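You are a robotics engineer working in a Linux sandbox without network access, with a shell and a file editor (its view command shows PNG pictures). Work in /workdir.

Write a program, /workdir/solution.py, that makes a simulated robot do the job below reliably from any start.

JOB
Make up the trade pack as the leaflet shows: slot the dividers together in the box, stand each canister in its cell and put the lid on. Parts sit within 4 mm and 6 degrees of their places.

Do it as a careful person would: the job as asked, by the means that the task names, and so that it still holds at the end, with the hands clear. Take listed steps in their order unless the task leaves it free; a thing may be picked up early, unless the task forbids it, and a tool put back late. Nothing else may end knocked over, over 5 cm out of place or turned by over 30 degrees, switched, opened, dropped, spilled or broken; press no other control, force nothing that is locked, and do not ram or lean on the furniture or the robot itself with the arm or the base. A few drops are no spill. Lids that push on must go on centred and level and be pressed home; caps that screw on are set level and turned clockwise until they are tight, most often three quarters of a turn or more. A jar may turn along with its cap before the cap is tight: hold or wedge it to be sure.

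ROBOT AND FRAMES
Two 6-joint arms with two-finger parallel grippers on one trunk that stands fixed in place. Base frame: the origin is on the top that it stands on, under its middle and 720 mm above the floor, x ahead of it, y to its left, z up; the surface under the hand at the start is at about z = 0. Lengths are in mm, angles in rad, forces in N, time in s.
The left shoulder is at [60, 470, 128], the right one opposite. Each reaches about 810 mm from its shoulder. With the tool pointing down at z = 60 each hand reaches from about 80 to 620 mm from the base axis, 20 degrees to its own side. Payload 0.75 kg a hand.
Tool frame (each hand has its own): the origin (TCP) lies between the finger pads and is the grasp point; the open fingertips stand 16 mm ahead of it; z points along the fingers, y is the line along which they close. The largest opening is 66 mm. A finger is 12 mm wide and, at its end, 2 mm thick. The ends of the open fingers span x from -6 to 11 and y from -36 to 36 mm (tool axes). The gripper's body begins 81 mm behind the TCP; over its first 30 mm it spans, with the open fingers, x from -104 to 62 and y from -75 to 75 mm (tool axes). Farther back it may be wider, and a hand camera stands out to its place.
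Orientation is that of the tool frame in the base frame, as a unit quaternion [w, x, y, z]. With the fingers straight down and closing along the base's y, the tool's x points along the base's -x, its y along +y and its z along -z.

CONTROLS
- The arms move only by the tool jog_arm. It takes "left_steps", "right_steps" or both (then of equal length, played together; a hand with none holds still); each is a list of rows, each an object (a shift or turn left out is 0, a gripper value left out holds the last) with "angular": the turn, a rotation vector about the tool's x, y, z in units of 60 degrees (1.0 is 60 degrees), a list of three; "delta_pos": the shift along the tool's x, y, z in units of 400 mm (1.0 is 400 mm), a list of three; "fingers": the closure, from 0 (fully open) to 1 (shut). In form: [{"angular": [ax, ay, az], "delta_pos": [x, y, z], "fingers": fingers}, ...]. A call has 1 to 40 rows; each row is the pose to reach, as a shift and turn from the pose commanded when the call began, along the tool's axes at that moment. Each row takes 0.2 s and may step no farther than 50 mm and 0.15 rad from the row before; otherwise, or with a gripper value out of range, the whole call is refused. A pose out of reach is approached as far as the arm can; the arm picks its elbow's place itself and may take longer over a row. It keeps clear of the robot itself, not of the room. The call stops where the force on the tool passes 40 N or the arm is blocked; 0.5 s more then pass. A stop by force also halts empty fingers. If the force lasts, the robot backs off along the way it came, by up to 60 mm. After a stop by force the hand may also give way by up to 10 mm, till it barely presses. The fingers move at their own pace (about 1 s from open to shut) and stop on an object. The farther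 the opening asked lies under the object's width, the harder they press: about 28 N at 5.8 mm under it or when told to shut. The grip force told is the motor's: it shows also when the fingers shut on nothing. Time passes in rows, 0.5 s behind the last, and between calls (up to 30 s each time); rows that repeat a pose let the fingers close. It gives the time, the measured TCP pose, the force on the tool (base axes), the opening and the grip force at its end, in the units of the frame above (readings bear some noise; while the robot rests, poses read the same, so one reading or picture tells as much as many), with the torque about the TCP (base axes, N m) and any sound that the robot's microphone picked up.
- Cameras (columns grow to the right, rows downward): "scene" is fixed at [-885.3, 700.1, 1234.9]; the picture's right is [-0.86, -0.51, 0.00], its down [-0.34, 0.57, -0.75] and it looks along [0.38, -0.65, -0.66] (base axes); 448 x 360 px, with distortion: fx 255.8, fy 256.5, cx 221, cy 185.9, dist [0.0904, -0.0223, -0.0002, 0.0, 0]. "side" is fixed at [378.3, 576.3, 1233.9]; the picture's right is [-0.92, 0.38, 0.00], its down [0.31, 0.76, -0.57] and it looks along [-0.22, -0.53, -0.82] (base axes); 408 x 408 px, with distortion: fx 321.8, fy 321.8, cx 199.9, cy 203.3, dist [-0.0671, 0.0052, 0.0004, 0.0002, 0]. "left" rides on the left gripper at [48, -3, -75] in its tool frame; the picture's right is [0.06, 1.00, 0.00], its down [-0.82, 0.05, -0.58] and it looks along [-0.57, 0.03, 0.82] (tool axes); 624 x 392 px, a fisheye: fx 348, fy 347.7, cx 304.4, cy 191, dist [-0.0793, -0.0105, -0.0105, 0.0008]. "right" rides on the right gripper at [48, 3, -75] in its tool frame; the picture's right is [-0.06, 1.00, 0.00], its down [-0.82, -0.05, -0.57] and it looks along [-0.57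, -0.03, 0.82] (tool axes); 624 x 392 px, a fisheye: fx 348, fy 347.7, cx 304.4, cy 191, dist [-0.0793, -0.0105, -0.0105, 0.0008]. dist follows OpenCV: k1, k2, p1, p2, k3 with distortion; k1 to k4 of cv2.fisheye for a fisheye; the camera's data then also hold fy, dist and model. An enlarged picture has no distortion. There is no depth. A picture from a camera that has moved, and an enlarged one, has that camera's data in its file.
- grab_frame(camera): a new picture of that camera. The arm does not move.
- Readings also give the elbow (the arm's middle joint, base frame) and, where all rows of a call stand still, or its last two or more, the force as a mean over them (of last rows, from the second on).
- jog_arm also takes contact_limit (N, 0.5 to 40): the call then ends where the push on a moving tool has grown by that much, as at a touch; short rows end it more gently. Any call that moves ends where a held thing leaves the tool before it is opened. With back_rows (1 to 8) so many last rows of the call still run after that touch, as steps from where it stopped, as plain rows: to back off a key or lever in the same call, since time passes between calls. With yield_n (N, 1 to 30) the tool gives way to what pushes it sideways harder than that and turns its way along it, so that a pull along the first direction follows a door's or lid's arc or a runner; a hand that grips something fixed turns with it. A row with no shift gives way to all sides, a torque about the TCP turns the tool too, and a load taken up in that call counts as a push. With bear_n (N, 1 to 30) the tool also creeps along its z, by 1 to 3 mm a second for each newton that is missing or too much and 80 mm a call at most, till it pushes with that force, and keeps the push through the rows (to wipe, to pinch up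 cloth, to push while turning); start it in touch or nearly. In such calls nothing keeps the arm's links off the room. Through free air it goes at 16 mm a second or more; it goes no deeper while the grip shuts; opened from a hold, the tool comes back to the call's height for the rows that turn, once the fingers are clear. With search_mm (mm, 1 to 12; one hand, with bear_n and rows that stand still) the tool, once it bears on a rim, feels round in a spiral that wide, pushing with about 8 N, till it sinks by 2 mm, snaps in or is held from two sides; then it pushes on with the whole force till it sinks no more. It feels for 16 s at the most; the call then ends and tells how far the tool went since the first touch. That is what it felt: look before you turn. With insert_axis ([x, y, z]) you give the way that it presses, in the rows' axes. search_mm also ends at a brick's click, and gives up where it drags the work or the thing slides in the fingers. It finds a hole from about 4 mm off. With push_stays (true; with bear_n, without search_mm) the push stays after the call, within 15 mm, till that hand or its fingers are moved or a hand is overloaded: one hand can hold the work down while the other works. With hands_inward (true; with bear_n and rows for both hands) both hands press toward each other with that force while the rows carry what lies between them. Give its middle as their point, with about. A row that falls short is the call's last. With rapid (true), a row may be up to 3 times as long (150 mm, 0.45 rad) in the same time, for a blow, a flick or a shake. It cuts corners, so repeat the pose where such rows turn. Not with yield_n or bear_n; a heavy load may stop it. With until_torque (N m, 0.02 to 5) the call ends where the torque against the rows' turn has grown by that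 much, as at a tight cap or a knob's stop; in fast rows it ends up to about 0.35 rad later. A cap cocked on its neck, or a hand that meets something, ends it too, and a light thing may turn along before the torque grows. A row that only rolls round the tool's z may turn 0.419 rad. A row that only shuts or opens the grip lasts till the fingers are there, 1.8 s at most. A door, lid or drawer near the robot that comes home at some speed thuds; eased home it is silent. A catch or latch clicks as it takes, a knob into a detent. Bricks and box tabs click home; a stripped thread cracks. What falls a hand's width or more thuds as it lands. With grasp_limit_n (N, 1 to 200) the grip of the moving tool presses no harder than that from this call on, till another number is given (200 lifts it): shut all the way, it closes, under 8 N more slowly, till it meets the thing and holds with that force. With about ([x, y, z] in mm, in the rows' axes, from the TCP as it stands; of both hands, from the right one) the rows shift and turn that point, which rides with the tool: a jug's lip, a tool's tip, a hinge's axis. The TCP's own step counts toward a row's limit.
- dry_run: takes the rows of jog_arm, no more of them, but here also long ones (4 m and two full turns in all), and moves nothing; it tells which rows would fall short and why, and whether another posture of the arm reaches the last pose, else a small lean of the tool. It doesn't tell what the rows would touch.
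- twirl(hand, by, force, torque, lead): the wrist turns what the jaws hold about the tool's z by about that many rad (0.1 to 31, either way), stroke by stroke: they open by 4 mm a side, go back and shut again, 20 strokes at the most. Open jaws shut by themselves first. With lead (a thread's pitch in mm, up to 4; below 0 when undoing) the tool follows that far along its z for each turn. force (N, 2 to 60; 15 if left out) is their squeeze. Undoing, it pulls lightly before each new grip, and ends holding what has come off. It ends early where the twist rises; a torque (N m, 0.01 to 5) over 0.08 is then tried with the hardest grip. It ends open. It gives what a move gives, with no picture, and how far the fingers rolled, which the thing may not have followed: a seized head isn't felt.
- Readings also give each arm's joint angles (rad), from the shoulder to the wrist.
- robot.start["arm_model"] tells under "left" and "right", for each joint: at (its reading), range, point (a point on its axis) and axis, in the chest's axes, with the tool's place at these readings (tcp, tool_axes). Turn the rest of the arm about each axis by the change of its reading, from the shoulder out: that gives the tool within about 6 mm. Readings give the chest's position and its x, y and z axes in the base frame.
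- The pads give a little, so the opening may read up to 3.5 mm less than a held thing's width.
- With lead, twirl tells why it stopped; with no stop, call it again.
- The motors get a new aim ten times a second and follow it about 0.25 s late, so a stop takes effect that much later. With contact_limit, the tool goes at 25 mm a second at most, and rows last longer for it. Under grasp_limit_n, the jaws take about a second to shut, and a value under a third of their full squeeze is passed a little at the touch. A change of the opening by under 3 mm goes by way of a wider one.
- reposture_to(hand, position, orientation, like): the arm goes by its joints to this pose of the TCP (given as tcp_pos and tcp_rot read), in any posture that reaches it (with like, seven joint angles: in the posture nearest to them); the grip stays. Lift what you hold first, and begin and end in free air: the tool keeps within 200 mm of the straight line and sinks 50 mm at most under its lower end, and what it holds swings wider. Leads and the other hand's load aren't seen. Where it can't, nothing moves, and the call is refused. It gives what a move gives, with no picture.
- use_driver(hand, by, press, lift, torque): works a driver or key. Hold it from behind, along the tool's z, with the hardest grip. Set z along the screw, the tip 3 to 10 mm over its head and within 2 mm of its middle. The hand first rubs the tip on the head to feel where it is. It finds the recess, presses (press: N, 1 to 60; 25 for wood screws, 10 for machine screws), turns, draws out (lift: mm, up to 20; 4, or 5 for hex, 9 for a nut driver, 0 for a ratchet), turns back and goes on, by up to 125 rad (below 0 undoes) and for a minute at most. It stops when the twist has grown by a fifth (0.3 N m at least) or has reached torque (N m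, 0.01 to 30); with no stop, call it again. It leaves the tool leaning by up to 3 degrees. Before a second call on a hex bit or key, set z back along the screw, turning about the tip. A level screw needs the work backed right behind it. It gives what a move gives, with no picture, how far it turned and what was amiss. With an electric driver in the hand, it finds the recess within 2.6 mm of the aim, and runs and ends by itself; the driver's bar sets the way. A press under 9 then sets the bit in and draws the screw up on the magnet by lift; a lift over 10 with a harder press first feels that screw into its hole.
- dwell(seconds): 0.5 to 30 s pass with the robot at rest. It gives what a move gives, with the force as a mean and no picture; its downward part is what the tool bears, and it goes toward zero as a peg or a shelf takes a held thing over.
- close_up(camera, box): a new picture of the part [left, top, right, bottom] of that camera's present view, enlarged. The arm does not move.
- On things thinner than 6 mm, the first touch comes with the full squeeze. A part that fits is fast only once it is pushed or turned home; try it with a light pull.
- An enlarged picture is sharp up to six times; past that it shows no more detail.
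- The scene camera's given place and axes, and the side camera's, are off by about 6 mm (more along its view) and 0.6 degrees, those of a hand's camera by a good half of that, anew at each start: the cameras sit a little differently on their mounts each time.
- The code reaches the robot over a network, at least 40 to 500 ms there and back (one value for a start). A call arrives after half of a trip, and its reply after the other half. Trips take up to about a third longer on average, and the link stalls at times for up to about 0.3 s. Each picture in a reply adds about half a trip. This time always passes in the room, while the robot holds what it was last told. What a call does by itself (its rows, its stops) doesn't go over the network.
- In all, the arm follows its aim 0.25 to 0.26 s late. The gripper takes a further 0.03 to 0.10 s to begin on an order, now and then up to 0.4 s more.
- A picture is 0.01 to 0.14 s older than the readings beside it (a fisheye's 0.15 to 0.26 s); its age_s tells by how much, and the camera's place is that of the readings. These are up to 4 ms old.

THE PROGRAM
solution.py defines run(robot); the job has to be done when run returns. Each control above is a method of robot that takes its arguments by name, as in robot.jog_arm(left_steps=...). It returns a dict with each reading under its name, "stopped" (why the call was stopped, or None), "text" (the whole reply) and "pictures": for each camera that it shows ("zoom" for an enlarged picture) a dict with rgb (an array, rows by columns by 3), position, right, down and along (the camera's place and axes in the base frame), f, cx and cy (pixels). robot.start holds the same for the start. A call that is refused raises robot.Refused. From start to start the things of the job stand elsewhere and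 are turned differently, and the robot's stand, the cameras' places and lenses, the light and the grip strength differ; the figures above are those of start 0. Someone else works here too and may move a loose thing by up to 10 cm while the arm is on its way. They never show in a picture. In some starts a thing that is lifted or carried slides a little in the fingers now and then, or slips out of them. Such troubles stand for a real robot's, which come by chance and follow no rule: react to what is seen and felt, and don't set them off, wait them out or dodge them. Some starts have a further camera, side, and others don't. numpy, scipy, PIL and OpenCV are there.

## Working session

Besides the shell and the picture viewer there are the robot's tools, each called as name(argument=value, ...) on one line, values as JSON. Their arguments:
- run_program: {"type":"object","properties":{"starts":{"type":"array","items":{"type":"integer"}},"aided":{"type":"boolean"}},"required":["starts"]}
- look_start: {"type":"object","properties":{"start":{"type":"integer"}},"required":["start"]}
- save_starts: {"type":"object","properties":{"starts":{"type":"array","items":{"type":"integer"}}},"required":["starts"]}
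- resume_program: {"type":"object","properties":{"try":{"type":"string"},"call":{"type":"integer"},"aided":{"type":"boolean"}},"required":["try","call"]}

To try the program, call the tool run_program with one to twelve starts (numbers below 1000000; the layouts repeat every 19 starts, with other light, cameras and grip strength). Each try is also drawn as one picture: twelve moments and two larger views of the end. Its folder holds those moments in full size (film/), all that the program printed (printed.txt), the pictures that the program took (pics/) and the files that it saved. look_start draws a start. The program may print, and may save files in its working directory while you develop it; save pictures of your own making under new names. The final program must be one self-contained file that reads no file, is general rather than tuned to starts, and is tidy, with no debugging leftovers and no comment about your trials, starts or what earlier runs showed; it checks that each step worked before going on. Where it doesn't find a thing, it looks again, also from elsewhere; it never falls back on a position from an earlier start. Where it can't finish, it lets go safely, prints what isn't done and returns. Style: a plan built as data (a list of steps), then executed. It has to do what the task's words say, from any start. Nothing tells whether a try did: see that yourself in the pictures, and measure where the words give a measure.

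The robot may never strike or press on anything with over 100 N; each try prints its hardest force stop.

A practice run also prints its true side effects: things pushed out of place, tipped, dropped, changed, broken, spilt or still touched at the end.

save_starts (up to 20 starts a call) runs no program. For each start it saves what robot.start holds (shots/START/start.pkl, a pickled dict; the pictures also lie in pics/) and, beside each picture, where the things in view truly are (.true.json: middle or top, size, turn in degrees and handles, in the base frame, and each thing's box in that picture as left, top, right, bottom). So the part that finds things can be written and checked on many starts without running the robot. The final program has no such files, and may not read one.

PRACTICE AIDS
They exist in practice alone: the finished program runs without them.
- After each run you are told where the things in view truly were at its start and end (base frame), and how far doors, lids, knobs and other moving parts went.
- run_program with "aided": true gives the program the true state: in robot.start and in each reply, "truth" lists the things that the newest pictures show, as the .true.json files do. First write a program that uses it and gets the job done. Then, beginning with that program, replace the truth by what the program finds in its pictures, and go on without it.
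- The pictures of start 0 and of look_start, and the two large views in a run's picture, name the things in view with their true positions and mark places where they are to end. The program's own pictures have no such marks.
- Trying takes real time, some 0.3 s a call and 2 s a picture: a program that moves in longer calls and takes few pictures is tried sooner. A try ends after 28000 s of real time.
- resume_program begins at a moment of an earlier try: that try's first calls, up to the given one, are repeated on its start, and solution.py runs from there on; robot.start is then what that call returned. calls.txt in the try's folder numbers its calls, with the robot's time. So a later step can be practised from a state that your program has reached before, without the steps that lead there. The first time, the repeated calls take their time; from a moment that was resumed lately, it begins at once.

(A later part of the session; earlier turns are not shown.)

View /workdir/v/a.png

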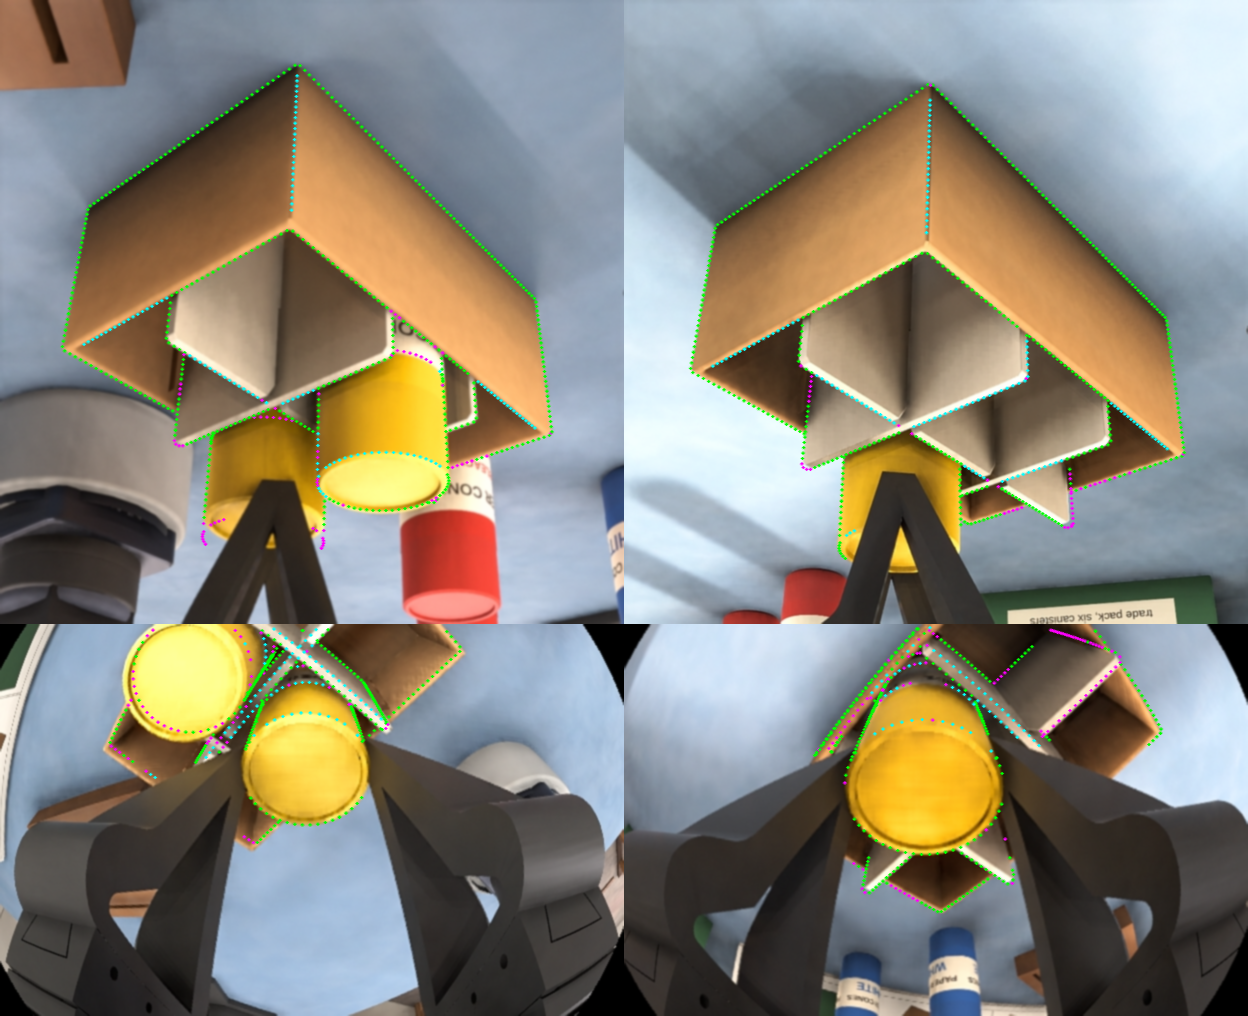

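```bash
cd /workdir && ls && wc -l src/*
```

```text
an1.py
an10.pkl
an10.py
an11.py
an12.py
an2.py
an3.py
an4.pkl
an4.py
an5.py
an6.py
an7.py
an8.py
an9.py
build.py
crops.pkl
dev.py
ed.py
fake.py
kin.py
mont.py
pics
probe.py
probe2.py
resnap.py
runs
shots
show.py
sim.py
snap.py
solution.py
src
start0
t1.py
t10.py
t11.py
t12.py
t13.py
t14.py
t15.py
t16.py
t2.py
t3.py
t4.py
t5.py
t6.py
t7.py
t8.py
t9.py
truth.py
v
wrap.py
  152 src/10_geometry.py
  201 src/20_shapes.py
  317 src/30_vision.py
  225 src/40_arm.py
  120 src/45_survey.py
  261 src/50_bench.py
  246 src/60_packer.py
   43 src/70_plan.py
 1565 total
```

```bash
cd /workdir && cat src/10_geometry.py src/20_shapes.py
```

```text
import functools
import itertools
from collections import namedtuple

import cv2
import numpy as np
from numpy.linalg import inv, norm
from scipy.optimize import least_squares
from scipy.spatial import ConvexHull
from scipy.spatial.distance import cdist
from scipy.spatial.transform import Rotation


# ---------------------------------------------------------------- poses (4 x 4, mm)

DEG = np.pi / 180


def pose(position=(0, 0, 0), rotation=None):
    T = np.eye(4)
    T[:3, 3] = position
    if rotation is not None:
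        T[:3, :3] = rotation
    return T


def turn(vector):
    return cv2.Rodrigues(np.asarray(vector, float))[0]


def turn_vector(R):
    return Rotation.from_matrix(R).as_rotvec()


def from_twist(twist):
    return pose(twist[:3], turn(twist[3:]))


def to_twist(T):
    return np.r_[T[:3, 3], turn_vector(T[:3, :3])]


def flat(x=0.0, y=0.0, z=0.0, yaw=0.0):
    return pose((x, y, z), turn((0, 0, yaw)))


def flats(places):
    """Poses on the table for rows of x, y and yaw."""
    poses = np.tile(np.eye(4), (len(places), 1, 1))
    poses[:, :3, :3] = Rotation.from_rotvec(np.outer(places[:, 2], (0, 0, 1))).as_matrix()
    poses[:, :2, 3] = places[:, :2]
    return poses


def yaw_of(T):
    return np.arctan2(T[1, 0], T[0, 0])


def tilt_of(T):
    return np.arccos(np.clip(T[2, 2], -1, 1))


def raised(T, height):
    return pose((0, 0, height)) @ T


def apply(T, points):
    return np.asarray(points, float) @ T[..., :3, :3].swapaxes(-1, -2) + T[..., :3, 3]


def apply_each(poses, points):
    return points @ poses[:, :3, :3].swapaxes(1, 2) + poses[:, None, :3, 3]


def between(A, B, share):
    return A @ from_twist(to_twist(inv(A) @ B) * share)


def wrap(angle, period=2 * np.pi):
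    return (angle + period / 2) % period - period / 2


def unit(v):
    return v / np.maximum(norm(v, axis=-1, keepdims=True), 1e-12)


def ramp(x, zero, one):
    return np.clip((x - zero) / (one - zero), 0, 1)


def grid(*axes):
    return np.stack(np.meshgrid(*axes, indexing="ij"), -1).reshape(-1, len(axes)).astype(float)


def pointing(heading, lean=0.0):
    """Tool axes with the fingers down, the camera facing heading, and the fingers leant that way."""
    return turn((0, 0, heading)) @ turn((0, -lean, 0)) @ np.diag([-1.0, 1.0, -1.0])


class Frame:
    """A pose that rides on another one, or on the table if it has no parent. If it has a home, it stays near that."""

    def __init__(self, local=None, parent=None):
        self.local = np.eye(4) if local is None else local
        self.parent, self.home = parent, None

    @property
    def pose(self):
        return self.local if self.parent is None else self.parent.pose @ self.local

    def chain(self):
        return [self] + (self.parent.chain() if self.parent else [])

    def attach(self, parent):
        self.local = self.pose if parent is None else inv(parent.pose) @ self.pose
        self.parent, self.home = parent, None


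class Solid:
    """The convex hull of some corners."""

    def __init__(self, corners):
        self.corners = np.asarray(corners, float)
        planes = np.unique(ConvexHull(self.corners).equations.round(5), axis=0)
        self.normals, self.offsets = planes[:, :3], planes[:, 3]

    def depth(self, origin, rays, grow=0.0):
        """How far along each ray the solid begins; infinite for a miss."""
        height = self.normals @ origin + self.offsets - grow
        rate = rays @ self.normals.T
        rate[np.abs(rate) < 1e-9] = 1e-9
        t = -height / rate
        enter = np.where(rate < 0, t, 0).max(1)
        leave = np.where(rate > 0, t, np.inf).min(1)
        return np.where(enter < leave, enter, np.inf)

    def distance(self, points):
        """A lower bound on each point's distance; negative inside."""
        return (points @ self.normals.T + self.offsets).max(-1)


def block(x, y, z):
    return Solid(grid(x, y, z))


def circle(radius, z, count):
    a = np.arange(count) * 2 * np.pi / count
    return np.c_[radius * np.cos(a), radius * np.sin(a), np.full(count, z)]


def drum(radius, bottom, top, sides=16):
    return Solid(np.r_[circle(radius, bottom, sides), circle(radius, top, sides)])


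# ---------------------------------------------------------------- the things' shapes

BOX = (137.6, 92.6, 58.0)
WALL = 2.5
FLOOR = 4.0
LID = (145.6, 100.6, 57.8)
HANDLE = (50.0, 6.0, 84.0)
LABEL = (101.0, 11.7, 44.3)
RACK = (150.0, 120.0, 24.0)
RACK_FLOOR = 6.0
PITCH = 45.0
LONG, SHORT, CARD, DIVIDER_TOP = 131.0, 86.0, 3.0, 68.0
RACK_SLOTS = ((LONG, PITCH), (SHORT, 0.0), (SHORT, -PITCH))
RADIUS, CANISTER_TOP, BAND = 19.0, 94.0, (29.2, 60.2)
LEAFLET = (420.0, 193.0, 265.0)
LEAFLET_RIDGE = 35.0


def loop(points):
    return list(zip(points, np.roll(points, -1, 0)))


def rectangle(length, width, z):
    return np.array([(i * length / 2, j * width / 2, z) for i, j in ((1, 1), (-1, 1), (-1, -1), (1, -1))])


def cuboid_lines(length, width, height):
    foot, top = rectangle(length, width, 0), rectangle(length, width, height)
    return loop(foot) + loop(top) + list(zip(foot, top))


def cuboid(length, width, top, bottom=0.0):
    return Solid(np.r_[rectangle(length, width, bottom), rectangle(length, width, top)])


def spread(lines, step):
    """Points along lines, with the lines' directions."""
    points, directions = [np.zeros((0, 3))], [np.zeros((0, 3))]
    for a, b in np.asarray(lines, float):
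        count = max(1, round(norm(b - a) / step))
        points.append(a + np.outer((np.arange(count) + 0.5) / count, b - a))
        directions.append(np.tile(unit(b - a), (count, 1)))
    return np.concatenate(points), np.concatenate(directions)


def skin(solids, step):
    """Points all over the edges of some solids."""
    lines = []
    for solid in solids:
        on_face = abs(solid.corners @ solid.normals.T + solid.offsets) < 0.02
        lines += [(solid.corners[i], solid.corners[j]) for i, j in itertools.combinations(range(len(on_face)), 2)
                  if (on_face[i] & on_face[j]).sum() >= 2]
    points = np.concatenate([s.corners for s in solids] + [spread(lines, step)[0]])
    return points[np.unique(np.round(points / (step / 2)), axis=0, return_index=True)[1]]


def patch(corner, u, v, step=11.0):
    """Rows of a point and its piece of area (a vector along u x v), all over a parallelogram."""
    shares = grid(*[(np.arange(n) + 0.5) / n for n in (max(1, round(norm(side) / step)) for side in (u, v))])
    return np.c_[corner + shares @ np.array([u, v]), np.tile(np.cross(u, v) / len(shares), (len(shares), 1))]


def side_patches(ring, height):
    return np.concatenate([patch(a, b - a, (0, 0, height)) for a, b in loop(ring)])


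def cuboid_patches(length, width, height):
    top = patch((-length / 2, -width / 2, height), (length, 0, 0), (0, width, 0))
    return np.r_[side_patches(rectangle(length, width, 0), height), top]


class Body(Frame):
    """A rigid thing with its origin under its middle.

    Its solids hide and obstruct, its lines show as edges, and its patches are what it is found by.
    It looks the same again when turned by its period.
    """

    def __init__(self, name, colour, solids, lines=(), patches=(), period=np.pi, blur=0.0):
        super().__init__()
        self.name, self.colour, self.solids, self.lines, self.blur = name, colour, solids, lines, blur
        self.corners = np.concatenate([s.corners for s in solids])
        self.middle = (self.corners.min(0) + self.corners.max(0)) / 2
        self.reach = norm(self.corners - self.middle, axis=1).max()
        self.patches, self.period, self.riders = patches, period, []

    @property
    def centre(self):
        return apply(self.pose, self.middle)

    def skin(self):
        return skin(self.solids, 16)

    @property
    def family(self):
        return [self, *self.riders]

    @property
    def carrier(self):
        return self.parent if isinstance(self.parent, Body) else self

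    def attach(self, parent):
        if isinstance(self.parent, Body):
            self.parent.riders.remove(self)
        super().attach(parent)
        if isinstance(parent, Body):
            parent.riders.append(self)

    def twins(self, T):
        """The poses in which the body looks as it does at T."""
        return [T @ flat(yaw=yaw) for yaw in np.arange(0, 359 * DEG, max(self.period, 15 * DEG))]

    def twin(self, T, like):
        """The twin of T that is turned most like another pose."""
        yaw = yaw_of(inv(T) @ like)
        return T @ flat(yaw=yaw - wrap(yaw, self.period))

    def edges(self, eye, step):
        return spread(self.lines, step)

    def depth(self, origin, rays, grow=0.0):
        back = inv(self.pose)
        origin, rays = apply(back, origin), rays @ back[:3, :3].T
        depth = np.full(len(rays), np.inf)
        near = norm(np.cross(rays, self.middle - origin), axis=1) < self.reach + 2 * abs(grow)
        if near.any():
            depth[near] = np.min([s.depth(origin, rays[near], grow) for s in self.solids], 0)
        return depth

    def distance(self, points):
        points = apply(inv(self.pose), points)
        return np.min([s.distance(points) for s in self.solids], 0)

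    def gaps(self, poses, other):
        """How far the body would be from another in each of some poses."""
        hull = Solid(self.corners)
        inward = hull.distance(apply_each(inv(poses) @ other.pose, other.corners)).min(1, initial=np.inf)
        return np.minimum(other.distance(apply_each(poses, self.skin)).min(1, initial=np.inf), inward)


class Canister(Body):
    def __init__(self, colour):
        top = patch((-RADIUS, -RADIUS, CANISTER_TOP), (2 * RADIUS, 0, 0), (0, 2 * RADIUS, 0), 6)
        patches = np.r_[top[norm(top[:, :2], axis=1) < RADIUS], side_patches(circle(RADIUS, 0, 16), BAND[0]),
                        side_patches(circle(RADIUS, BAND[1], 16), CANISTER_TOP - BAND[1])]
        super().__init__(f"{colour} canister", colour, [drum(RADIUS, 0, CANISTER_TOP, 20)], (), patches, 1e-3)

    def edges(self, eye, step):
        heading = np.arctan2(eye[1], eye[0])
        half = np.arccos(min(1.0, RADIUS / max(norm(eye[:2]), 1e-6)))
        sides = [RADIUS * np.array([np.cos(a), np.sin(a)]) for a in (heading - half, heading + half) if half]
        points, directions = spread([((*s, 3), (*s, CANISTER_TOP - 3)) for s in sides], step)
        count = max(12, round(2 * np.pi * RADIUS / step))
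        rings = np.concatenate([circle(RADIUS, z, count) for z in (1.0, *BAND, CANISTER_TOP)])
        return np.r_[points, rings], np.r_[directions, unit(np.cross((0, 0, 1), rings))]


def make_box():
    x, y, z = BOX[0] / 2, BOX[1] / 2, BOX[2]
    walls = [block((-x, x), (s * y, s * (y - WALL)), (0, z)) for s in (1, -1)]
    walls += [block((s * x, s * (x - WALL)), (-y, y), (0, z)) for s in (1, -1)]
    lines = cuboid_lines(*BOX) + loop(rectangle(BOX[0] - 2 * WALL, BOX[1] - 2 * WALL, z))
    return Body("box", "brown", walls + [cuboid(*BOX[:2], FLOOR)], lines, cuboid_patches(*BOX))


def make_lid():
    patches = cuboid_patches(*LID)
    label = (abs(patches[:, 0]) < LABEL[0] / 2) & (patches[:, 2] > LABEL[1]) & (patches[:, 2] < LABEL[2])
    handle = Solid(np.r_[rectangle(*HANDLE[:2], LID[2]), rectangle(HANDLE[0] - 12, *HANDLE[1:])])
    return Body("lid", "green", [cuboid(*LID), handle], cuboid_lines(*LID), patches[~label])


def make_rack():
    rack = Body("rack", "brown", [cuboid(*RACK)], cuboid_lines(*RACK), cuboid_patches(*RACK))
    for length, y in RACK_SLOTS:
        divider = make_divider(length)
        divider.local = flat(0, y, RACK_FLOOR)
        divider.attach(rack)
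        divider.home = divider.local
    return rack


def make_divider(length):
    size = (length, CARD, DIVIDER_TOP)
    name = "long divider" if length == LONG else "short divider"
    return Body(name, "white", [cuboid(*size)], cuboid_lines(*size), cuboid_patches(*size))


def make_leaflet():
    foot = rectangle(*LEAFLET[:2], 0)
    ridge = np.c_[foot[:, 0], np.full(4, LEAFLET_RIDGE), np.full(4, LEAFLET[2])]
    lines = [(foot[2], foot[3]), (ridge[2], ridge[3])] + list(zip(foot, ridge))
    return Body("leaflet", "white", [Solid(np.r_[foot, ridge[:2]])], lines)


def make_wall(x):
    """The wall behind the table, with the sill that stands out from it."""
    return Body("wall", "grey", [block((x, x + 200), (-900, 900), (0, 900)), block((x - 55, x), (-900, 900), (250, 320))])
```

```bash
cd /workdir && cat src/30_vision.py
```

```text
# ---------------------------------------------------------------- pictures

TABLE_TINT = np.array([0.73, 0.85, 1.0])


def hue_saturation_value(rgb):
    return cv2.split(cv2.cvtColor(np.asarray(rgb, np.float32) / 255, cv2.COLOR_RGB2HSV))


def white_balance(rgb):
    """Gains that give the table its usual tint, or None where too little of it shows."""
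    hue, saturation, value = hue_saturation_value(rgb)
    table = (abs(hue - 215) < 30) & (saturation > 0.12) & (value > 0.3) & (value < 0.95)
    if table.mean() < 0.08:
        return None
    pixels = rgb[table].astype(float)
    gains = TABLE_TINT / np.median(pixels / pixels[:, 2:], 0)
    return gains / gains.min()


def colour_maps(rgb):
    """For each colour, how much each pixel looks like it (0 to 1)."""
    hue, saturation, value = hue_saturation_value(rgb)

    def tint(middle, full, none):
        return ramp(abs(wrap(hue - middle, 360)), none, full) * ramp(value, 0.05, 0.1)

    glare = ramp(value, 0.8, 0.88)
    return {
        "brown": np.maximum(tint(27, 12, 17) * ramp(saturation, 0.2, 0.32),
                            tint(45, 12, 17) * ramp(saturation, 0.12, 0.2) * ramp(saturation, 0.5, 0.4) * glare * 0.7),
        "green": tint(135, 35, 50) * ramp(saturation, 0.12, 0.22),
        "red": tint(-2, 11, 16) * ramp(saturation, 0.25, 0.4),
        "yellow": np.maximum(tint(54, 11, 17) * ramp(saturation, 0.3, 0.45),
                             tint(62, 13, 20) * ramp(saturation, 0.05, 0.11) * glare),
        "blue": tint(212, 16, 26) * ramp(saturation + 0.12 * ramp(value, 0.7, 1), 0.37, 0.52),
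        "table": tint(214, 22, 32) * ramp(saturation, 0.1, 0.16) * ramp(saturation, 0.55, 0.45),
        "blank": ramp(value, 0.92, 0.98) * ramp(saturation, 0.25, 0.15),
        "black": ramp(saturation, 0.3, 0.2) * ramp(value, 0.55, 0.4),
        "white": np.where(abs(hue - 215) < 50, ramp(saturation, 0.2, 0.12),
                          ramp(saturation, 0.34, 0.24)) * ramp(value, 0.22, 0.36),
    }


def axes_of(picture):
    return Rotation.from_matrix(np.transpose([picture[k] for k in ("right", "down", "along")])).as_matrix()


class View(Frame):
    """A picture, and the frame of its camera (x right, y down, z along the view)."""

    STEP = 4
    FIELD = 0.95

    def __init__(self, picture, local, parent=None, gains=1.0, in_the_way=()):
        super().__init__(local, parent)
        self.rgb = cv2.GaussianBlur(picture["rgb"].astype(np.float32), (0, 0), 0.8)
        self.size = np.array(self.rgb.shape[1::-1])
        self.focal = np.array([picture["f"], picture.get("fy", picture["f"])])
        self.principal = np.array([picture["cx"], picture["cy"]])
        self.angles = np.linspace(0, self.FIELD, 400)
        self.radii = np.tan(self.angles)
        if picture.get("model") == "fisheye":
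            self.radii = self.angles * np.polyval([*picture["dist"][::-1], 1], self.angles ** 2)
        self.colours = colour_maps(self.rgb * (1 + (gains - 1) * ramp(self.rgb.max(2, keepdims=True), 240, 180)))
        self.cells = grid(*[np.arange(self.STEP // 2, n, self.STEP) for n in self.size])
        self.cover = self.depths(in_the_way).min(0, initial=np.inf)

    def project(self, points):
        p = apply(inv(self.pose), points)
        across = np.maximum(np.hypot(p[..., 0], p[..., 1]), 1e-9)
        radius = np.interp(np.arctan2(across, p[..., 2]), self.angles, self.radii, right=10.0)
        return p[..., :2] * (radius / across)[..., None] * self.focal + self.principal

    def rays(self, pixels):
        across = (pixels - self.principal) / self.focal
        angle = np.interp(norm(across, axis=1), self.radii, self.angles)
        return np.c_[unit(across) * np.sin(angle)[:, None], np.cos(angle)] @ self.pose[:3, :3].T

    def depths(self, bodies):
        """How far away each body is in each cell of the picture."""
        rays = self.rays(self.cells)
        return np.reshape([b.depth(self.pose[:3, 3], rays, b.blur) for b in bodies], (-1, len(rays)))

    def cell_of(self, pixels):
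        counts = (self.size + self.STEP // 2 - 1) // self.STEP
        return np.clip((pixels // self.STEP).astype(int), 0, counts - 1) @ (counts[1], 1)

    def inside(self, pixels, margin=4):
        return ((pixels >= margin) & (pixels <= self.size - 1 - margin)).all(-1)

    @staticmethod
    def sample(image, pixels):
        pixels = pixels.astype(np.float32)
        return cv2.remap(image, pixels[..., 0], pixels[..., 1], cv2.INTER_LINEAR, borderMode=cv2.BORDER_REPLICATE)


class Search:
    """Rates poses of a body by how well its faces, and its riders', would cover their colours in some views."""

    def __init__(self, views, body, scene):
        self.views, self.body, self.maps = views, body, []
        scene = [b for b in scene if b not in body.family]
        patches = {body.colour: body.patches}
        for rider in body.riders:
            rows = np.c_[apply(rider.local, rider.patches[:, :3]), rider.patches[:, 3:] @ rider.local[:3, :3].T]
            patches[rider.colour] = np.r_[rows[rows[:, 2] > 2 * body.middle[2]], patches.get(rider.colour, rows[:0])]
        for view in views:
            depths = np.r_[view.depths(scene), view.cover[None]]
            nearest = depths.min(0)
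            owner = np.where(np.isfinite(nearest), np.array([b.colour for b in scene] + [""])[depths.argmin(0)], "")
            columns, rows = view.cells.astype(int).T
            shown = {colour: view.colours[colour][rows, columns] for colour in patches}
            any_colour = np.maximum(0.6 * np.max(list(shown.values()), 0), 0.45 * view.colours["blank"][rows, columns])
            for colour in patches:
                evidence = np.where(owner == colour, 0, 2 * np.maximum(shown[colour], any_colour) - 1)
                self.maps.append((view, nearest, evidence, patches[colour]))

    def rate(self, poses, stride=1):
        """For each pose, the solid angle that agrees less that which does not, and all that should show."""
        score, total = np.zeros((2, len(poses)))
        for view, nearest, evidence, patches in self.maps:
            seen = view.inside(view.project(apply(poses, self.body.middle)), -120)
            points = apply_each(poses[seen], patches[::stride, :3])
            areas = patches[::stride, 3:] @ poses[seen, :3, :3].swapaxes(1, 2)
            sight = view.pose[:3, 3] - points
            distance = np.maximum(norm(sight, axis=2), 50)
            pixels = view.project(points)
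            cells = view.cell_of(pixels)
            weight = np.maximum((areas * sight).sum(2), 0) / distance ** 3 * (view.inside(pixels) & (distance < nearest[cells]))
            score[seen] += (weight * evidence[cells]).sum(1)
            total[seen] += weight.sum(1)
        return score, total

    def agreement(self, T):
        score, total = self.rate(T[None])
        return score[0] / max(total[0], 1e-9)

    def candidates(self, spots, count, stance=np.eye(4)):
        """The best few poses of the body, lying in the given stance near any of some spots on the table."""
        middles = np.c_[spots, np.full(len(spots), apply(stance, self.body.middle)[2])]
        likely = np.zeros(len(spots), bool)
        for view in self.views:
            pixels = view.project(middles)
            colour = cv2.blur(view.colours[self.body.colour], (31, 31))
            likely |= view.inside(pixels, -10) & (View.sample(colour, pixels[None])[0] > 0.15)
        if not likely.any():
            return
        yaws = np.arange(0, 2 * np.pi if self.body.riders else self.body.period, 15 * DEG)
        poses = flats(np.array([(*spot, yaw) for spot in spots[likely] for yaw in yaws])) @ stance
        score = np.concatenate([self.rate(part, 7)[0] for part in np.array_split(poses, 1 + len(poses) // 2000)])
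        for _ in range(count):
            if score.max(initial=0) <= 0:
                return
            best = poses[score.argmax()]
            score[norm(apply(poses, self.body.middle) - apply(best, self.body.middle), axis=1) < 0.7 * self.body.reach] = 0
            for step in (9, 9, 5, 5, 2.5, 1.5):
                nudges = flats(grid(*[(0, -step, step)] * 3) * (1, 1, min(1.3 * DEG, self.body.period)))
                trials = pose(best[:3, 3]) @ np.r_[nudges, [flat(yaw=np.pi)]] @ pose(rotation=best[:3, :3])
                agreed, total = self.rate(trials)
                best = trials[agreed.argmax()]
            if agreed.max() > 0.4 * total[agreed.argmax()]:
                yield best


class Outline:
    """The edge points of a body that a view should show, and the edges that it does show near each."""

    def __init__(self, view, body, scene, span):
        self.view, self.body = view, body
        T, eye = body.pose, view.pose[:3, 3]
        self.scale = norm(body.centre - eye) / view.focal[0]
        local, directions = body.edges(apply(inv(T), eye), max(2.0, 6 * self.scale))
        points, directions = apply(T, local), directions @ T[:3, :3].T
        pixels = view.project(points)
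        rays, distance = unit(points - eye), norm(points - eye, axis=1)
        sideways = np.cross(rays, directions)
        keep = view.inside(pixels) & (norm(sideways, axis=1) > 0.15) & (view.cover[view.cell_of(pixels)] > distance)
        keep[keep] = body.depth(eye, rays[keep], -0.2) > distance[keep]
        local, points, directions, pixels, rays, distance, sideways = (
            a[keep] for a in (local, points, directions, pixels, rays, distance, sideways))
        self.count = len(local)
        if not self.count:
            return

        sideways = unit(sideways) * max(2.5 / view.focal[0], 0.8 / distance.mean())
        flanks = unit(np.r_[rays - sideways, rays + sideways])
        depths = np.array([b.depth(eye, flanks, 0.0 if b is body else b.blur) for b in scene]).reshape(len(scene), 2, -1)
        own = np.array([b is body for b in scene])
        alike = np.array([b.colour == body.colour for b in scene])
        hidden = (depths[~own] < distance).any((0, 1))
        filled = np.isfinite(depths.min(0))
        on_body = own[depths.argmin(0)] & filled
        on_colour = alike[depths.argmin(0)] & filled
        brink = np.ptp(np.minimum(depths[own][0], 1e4), axis=0) > 6
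        beside_brink = ~brink & (cdist(local, local[brink]) < 4.5).any(1)
        keep = ~hidden & on_body.any(0) & ~beside_brink
        self.count = int(keep.sum())
        if not self.count:
            return

        along = unit(view.project(points + 0.1 * directions) - pixels)
        normals = np.c_[-along[:, 1], along[:, 0]]
        outward = view.project(points + sideways) - pixels
        normals *= (np.sign((normals * outward).sum(1)) * np.where(on_body[0], 1, -1))[:, None]
        self.local, self.pixels, self.normals = local[keep], pixels[keep], normals[keep]
        self.border = (on_colour[0] != on_colour[1])[keep]
        self.scan(span)

    def scan(self, span):
        """Rates every step in the picture within span pixels across each edge point."""
        steps = np.arange(-span - 3, span + 4)
        lines = self.pixels[:, None] + steps[None, :, None] * self.normals[:, None]
        rgb = View.sample(self.view.rgb, lines)
        colour = View.sample(self.view.colours[self.body.colour], lines)
        slope = norm(rgb[:, 2:] - rgb[:, :-2], axis=2) / 2
        before, here, after = slope[:, 1:-3], slope[:, 2:-2], slope[:, 3:-1]
        peak = (here >= before) & (here > after) & self.view.inside(lines[:, 3:-3], 2)
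        self.places = steps[3:-3] + np.clip((before - after) / np.minimum(2 * (before + after - 2 * here), -1e-6), -0.5, 0.5)
        self.drop = np.clip(colour[:, :-6] - colour[:, 6:], 0, 1)
        self.strength = peak * ramp(here, 1.5, 8.0)
        self.rating = self.strength * np.where(self.border[:, None], 0.25 + 0.75 * self.drop, 0.4)

    def best_shift(self, span):
        """Where each point's edge is expected, from the shift in the picture that suits the whole outline best."""
        rating = cv2.GaussianBlur(self.rating.astype(np.float32), (9, 1), 1.8)
        shifts = grid(*[np.arange(-span, span + 1, 2)] * 2)
        shifts = shifts[norm(shifts, axis=1) <= span]
        across = shifts @ self.normals.T
        votes = rating[np.arange(self.count), np.round(across).astype(int) + span].sum(1)
        return across[np.argmax(votes * (1 - 0.25 * (norm(shifts, axis=1) / span) ** 2))]

    def offsets(self):
        """How far each point has moved across its edge since the scan, its place, and the rate of that."""
        points = apply(self.body.pose, self.local)
        pixels = self.view.project(points + np.r_[np.zeros((1, 3)), 0.05 * np.eye(3)][:, None])
        across = ((pixels - self.pixels) * self.normals).sum(-1)
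        return across[0], points, (across[1:] - across[0]).T / 0.05

    def match(self, expected, width):
        weights = self.rating * np.exp(-0.5 * ((self.places - expected[:, None]) / width) ** 2)
        best = np.arange(self.count), weights.argmax(1)
        return self.places[best], weights[best]

    def support(self):
        """How many border points the picture bears out, the same by their worst direction, and how many there are."""
        near = abs(self.places - self.offsets()[0][:, None]) < max(1.6, 0.6 / self.scale)
        good = (near * self.strength * (0.4 + 0.6 * ramp(self.drop, 0.1, 0.5))).max(1)[self.border]
        facing = (self.normals[self.border] @ circle(1, 0, 24)[:12, :2].T) ** 2
        worst = ((good @ facing + 3 * good.sum() / max(len(good), 1)) / (facing.sum(0) + 3)).min()
        return np.array([good.sum(), worst * len(good), len(good)])


def slack(shift, angle, lift=None, tilt=None):
    """How far a frame may plausibly be off, along and about its own axes (mm, degrees)."""
    lift, tilt = shift if lift is None else lift, angle if tilt is None else tilt
    return np.maximum([shift, shift, lift, tilt * DEG, tilt * DEG, angle * DEG], 1e-5)


class Fit:
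    """Moves the loose frames (frame: slack) until the bodies' outlines lie on the edges in the views."""

    SWELL = 0.6  # by about so many pixels, blur and glare may widen or narrow a whole outline

    def __init__(self, views, bodies, scene, loose, span=24, extras=()):
        self.frames = list(loose)
        self.before = [f.local for f in self.frames]
        self.priors = [f.local if f.home is None else f.home for f in self.frames]
        self.prior_weight = np.concatenate([loose[f] for f in self.frames]) ** -2.0
        self.information = np.diag(self.prior_weight)
        for reach, widths in ((span, (4, 3, 3)), (10, (3, 2, 2, 1.5)), (4, (1.5, 1, 1, 0.8))):
            outlines = [Outline(v, b, scene, reach) for v in views for b in (bodies if reach == span else [*bodies, *extras])]
            self.outlines = [o for o in outlines if o.count >= 6]
            for k, width in enumerate(widths):
                self.improve(width, reach if k == 0 and reach > 10 else 0)
        self.after = [f.local for f in self.frames]

    def improve(self, width, span):
        information = np.diag(self.prior_weight)
        pull = -self.prior_weight * np.concatenate([to_twist(inv(p) @ f.local) for p, f in zip(self.priors, self.frames)])
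        for outline in self.outlines:
            now, points, rate = outline.offsets()
            wanted, weight = outline.match(outline.best_shift(span) if span else now, width)
            J = np.c_[self.rows(outline.body, outline.view, points, rate), outline.border]
            H, g = J.T @ (J * weight[:, None]), J.T @ (weight * (wanted - now))
            share = H[:-1, -1] / (H[-1, -1] + self.SWELL ** -2)
            information += H[:-1, :-1] - np.outer(share, H[-1, :-1])
            pull += g[:-1] - share * g[-1]
        self.information = information
        for frame, twist in zip(self.frames, np.linalg.solve(information, pull).reshape(-1, 6)):
            frame.local = frame.local @ from_twist(twist)

    def undo(self):
        for frame, local in zip(self.frames, self.before):
            frame.local = local

    def redo(self):
        for frame, local in zip(self.frames, self.after):
            frame.local = local

    def rows(self, body, reference, points, directions):
        """How points of body move along directions, as seen from reference, when the loose frames move."""
        J = np.zeros((len(points), 6 * len(self.frames)))
        for k, frame in enumerate(self.frames):
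            sign = (frame in body.chain()) - (frame in reference.chain())
            if sign:
                T = frame.pose
                J[:, 6 * k:6 * k + 3] = sign * directions @ T[:3, :3]
                J[:, 6 * k + 3:6 * k + 6] = sign * np.cross(points - T[:3, 3], directions) @ T[:3, :3]
        return J

    def support(self, body=None):
        """The share of the expected border that was found, the same by its worst direction, and its number of points."""
        found, worst, expected = sum((o.support() for o in self.outlines if body in (None, o.body)), np.zeros(3))
        return found / max(expected, 1), worst / max(expected, 1), int(expected)
```

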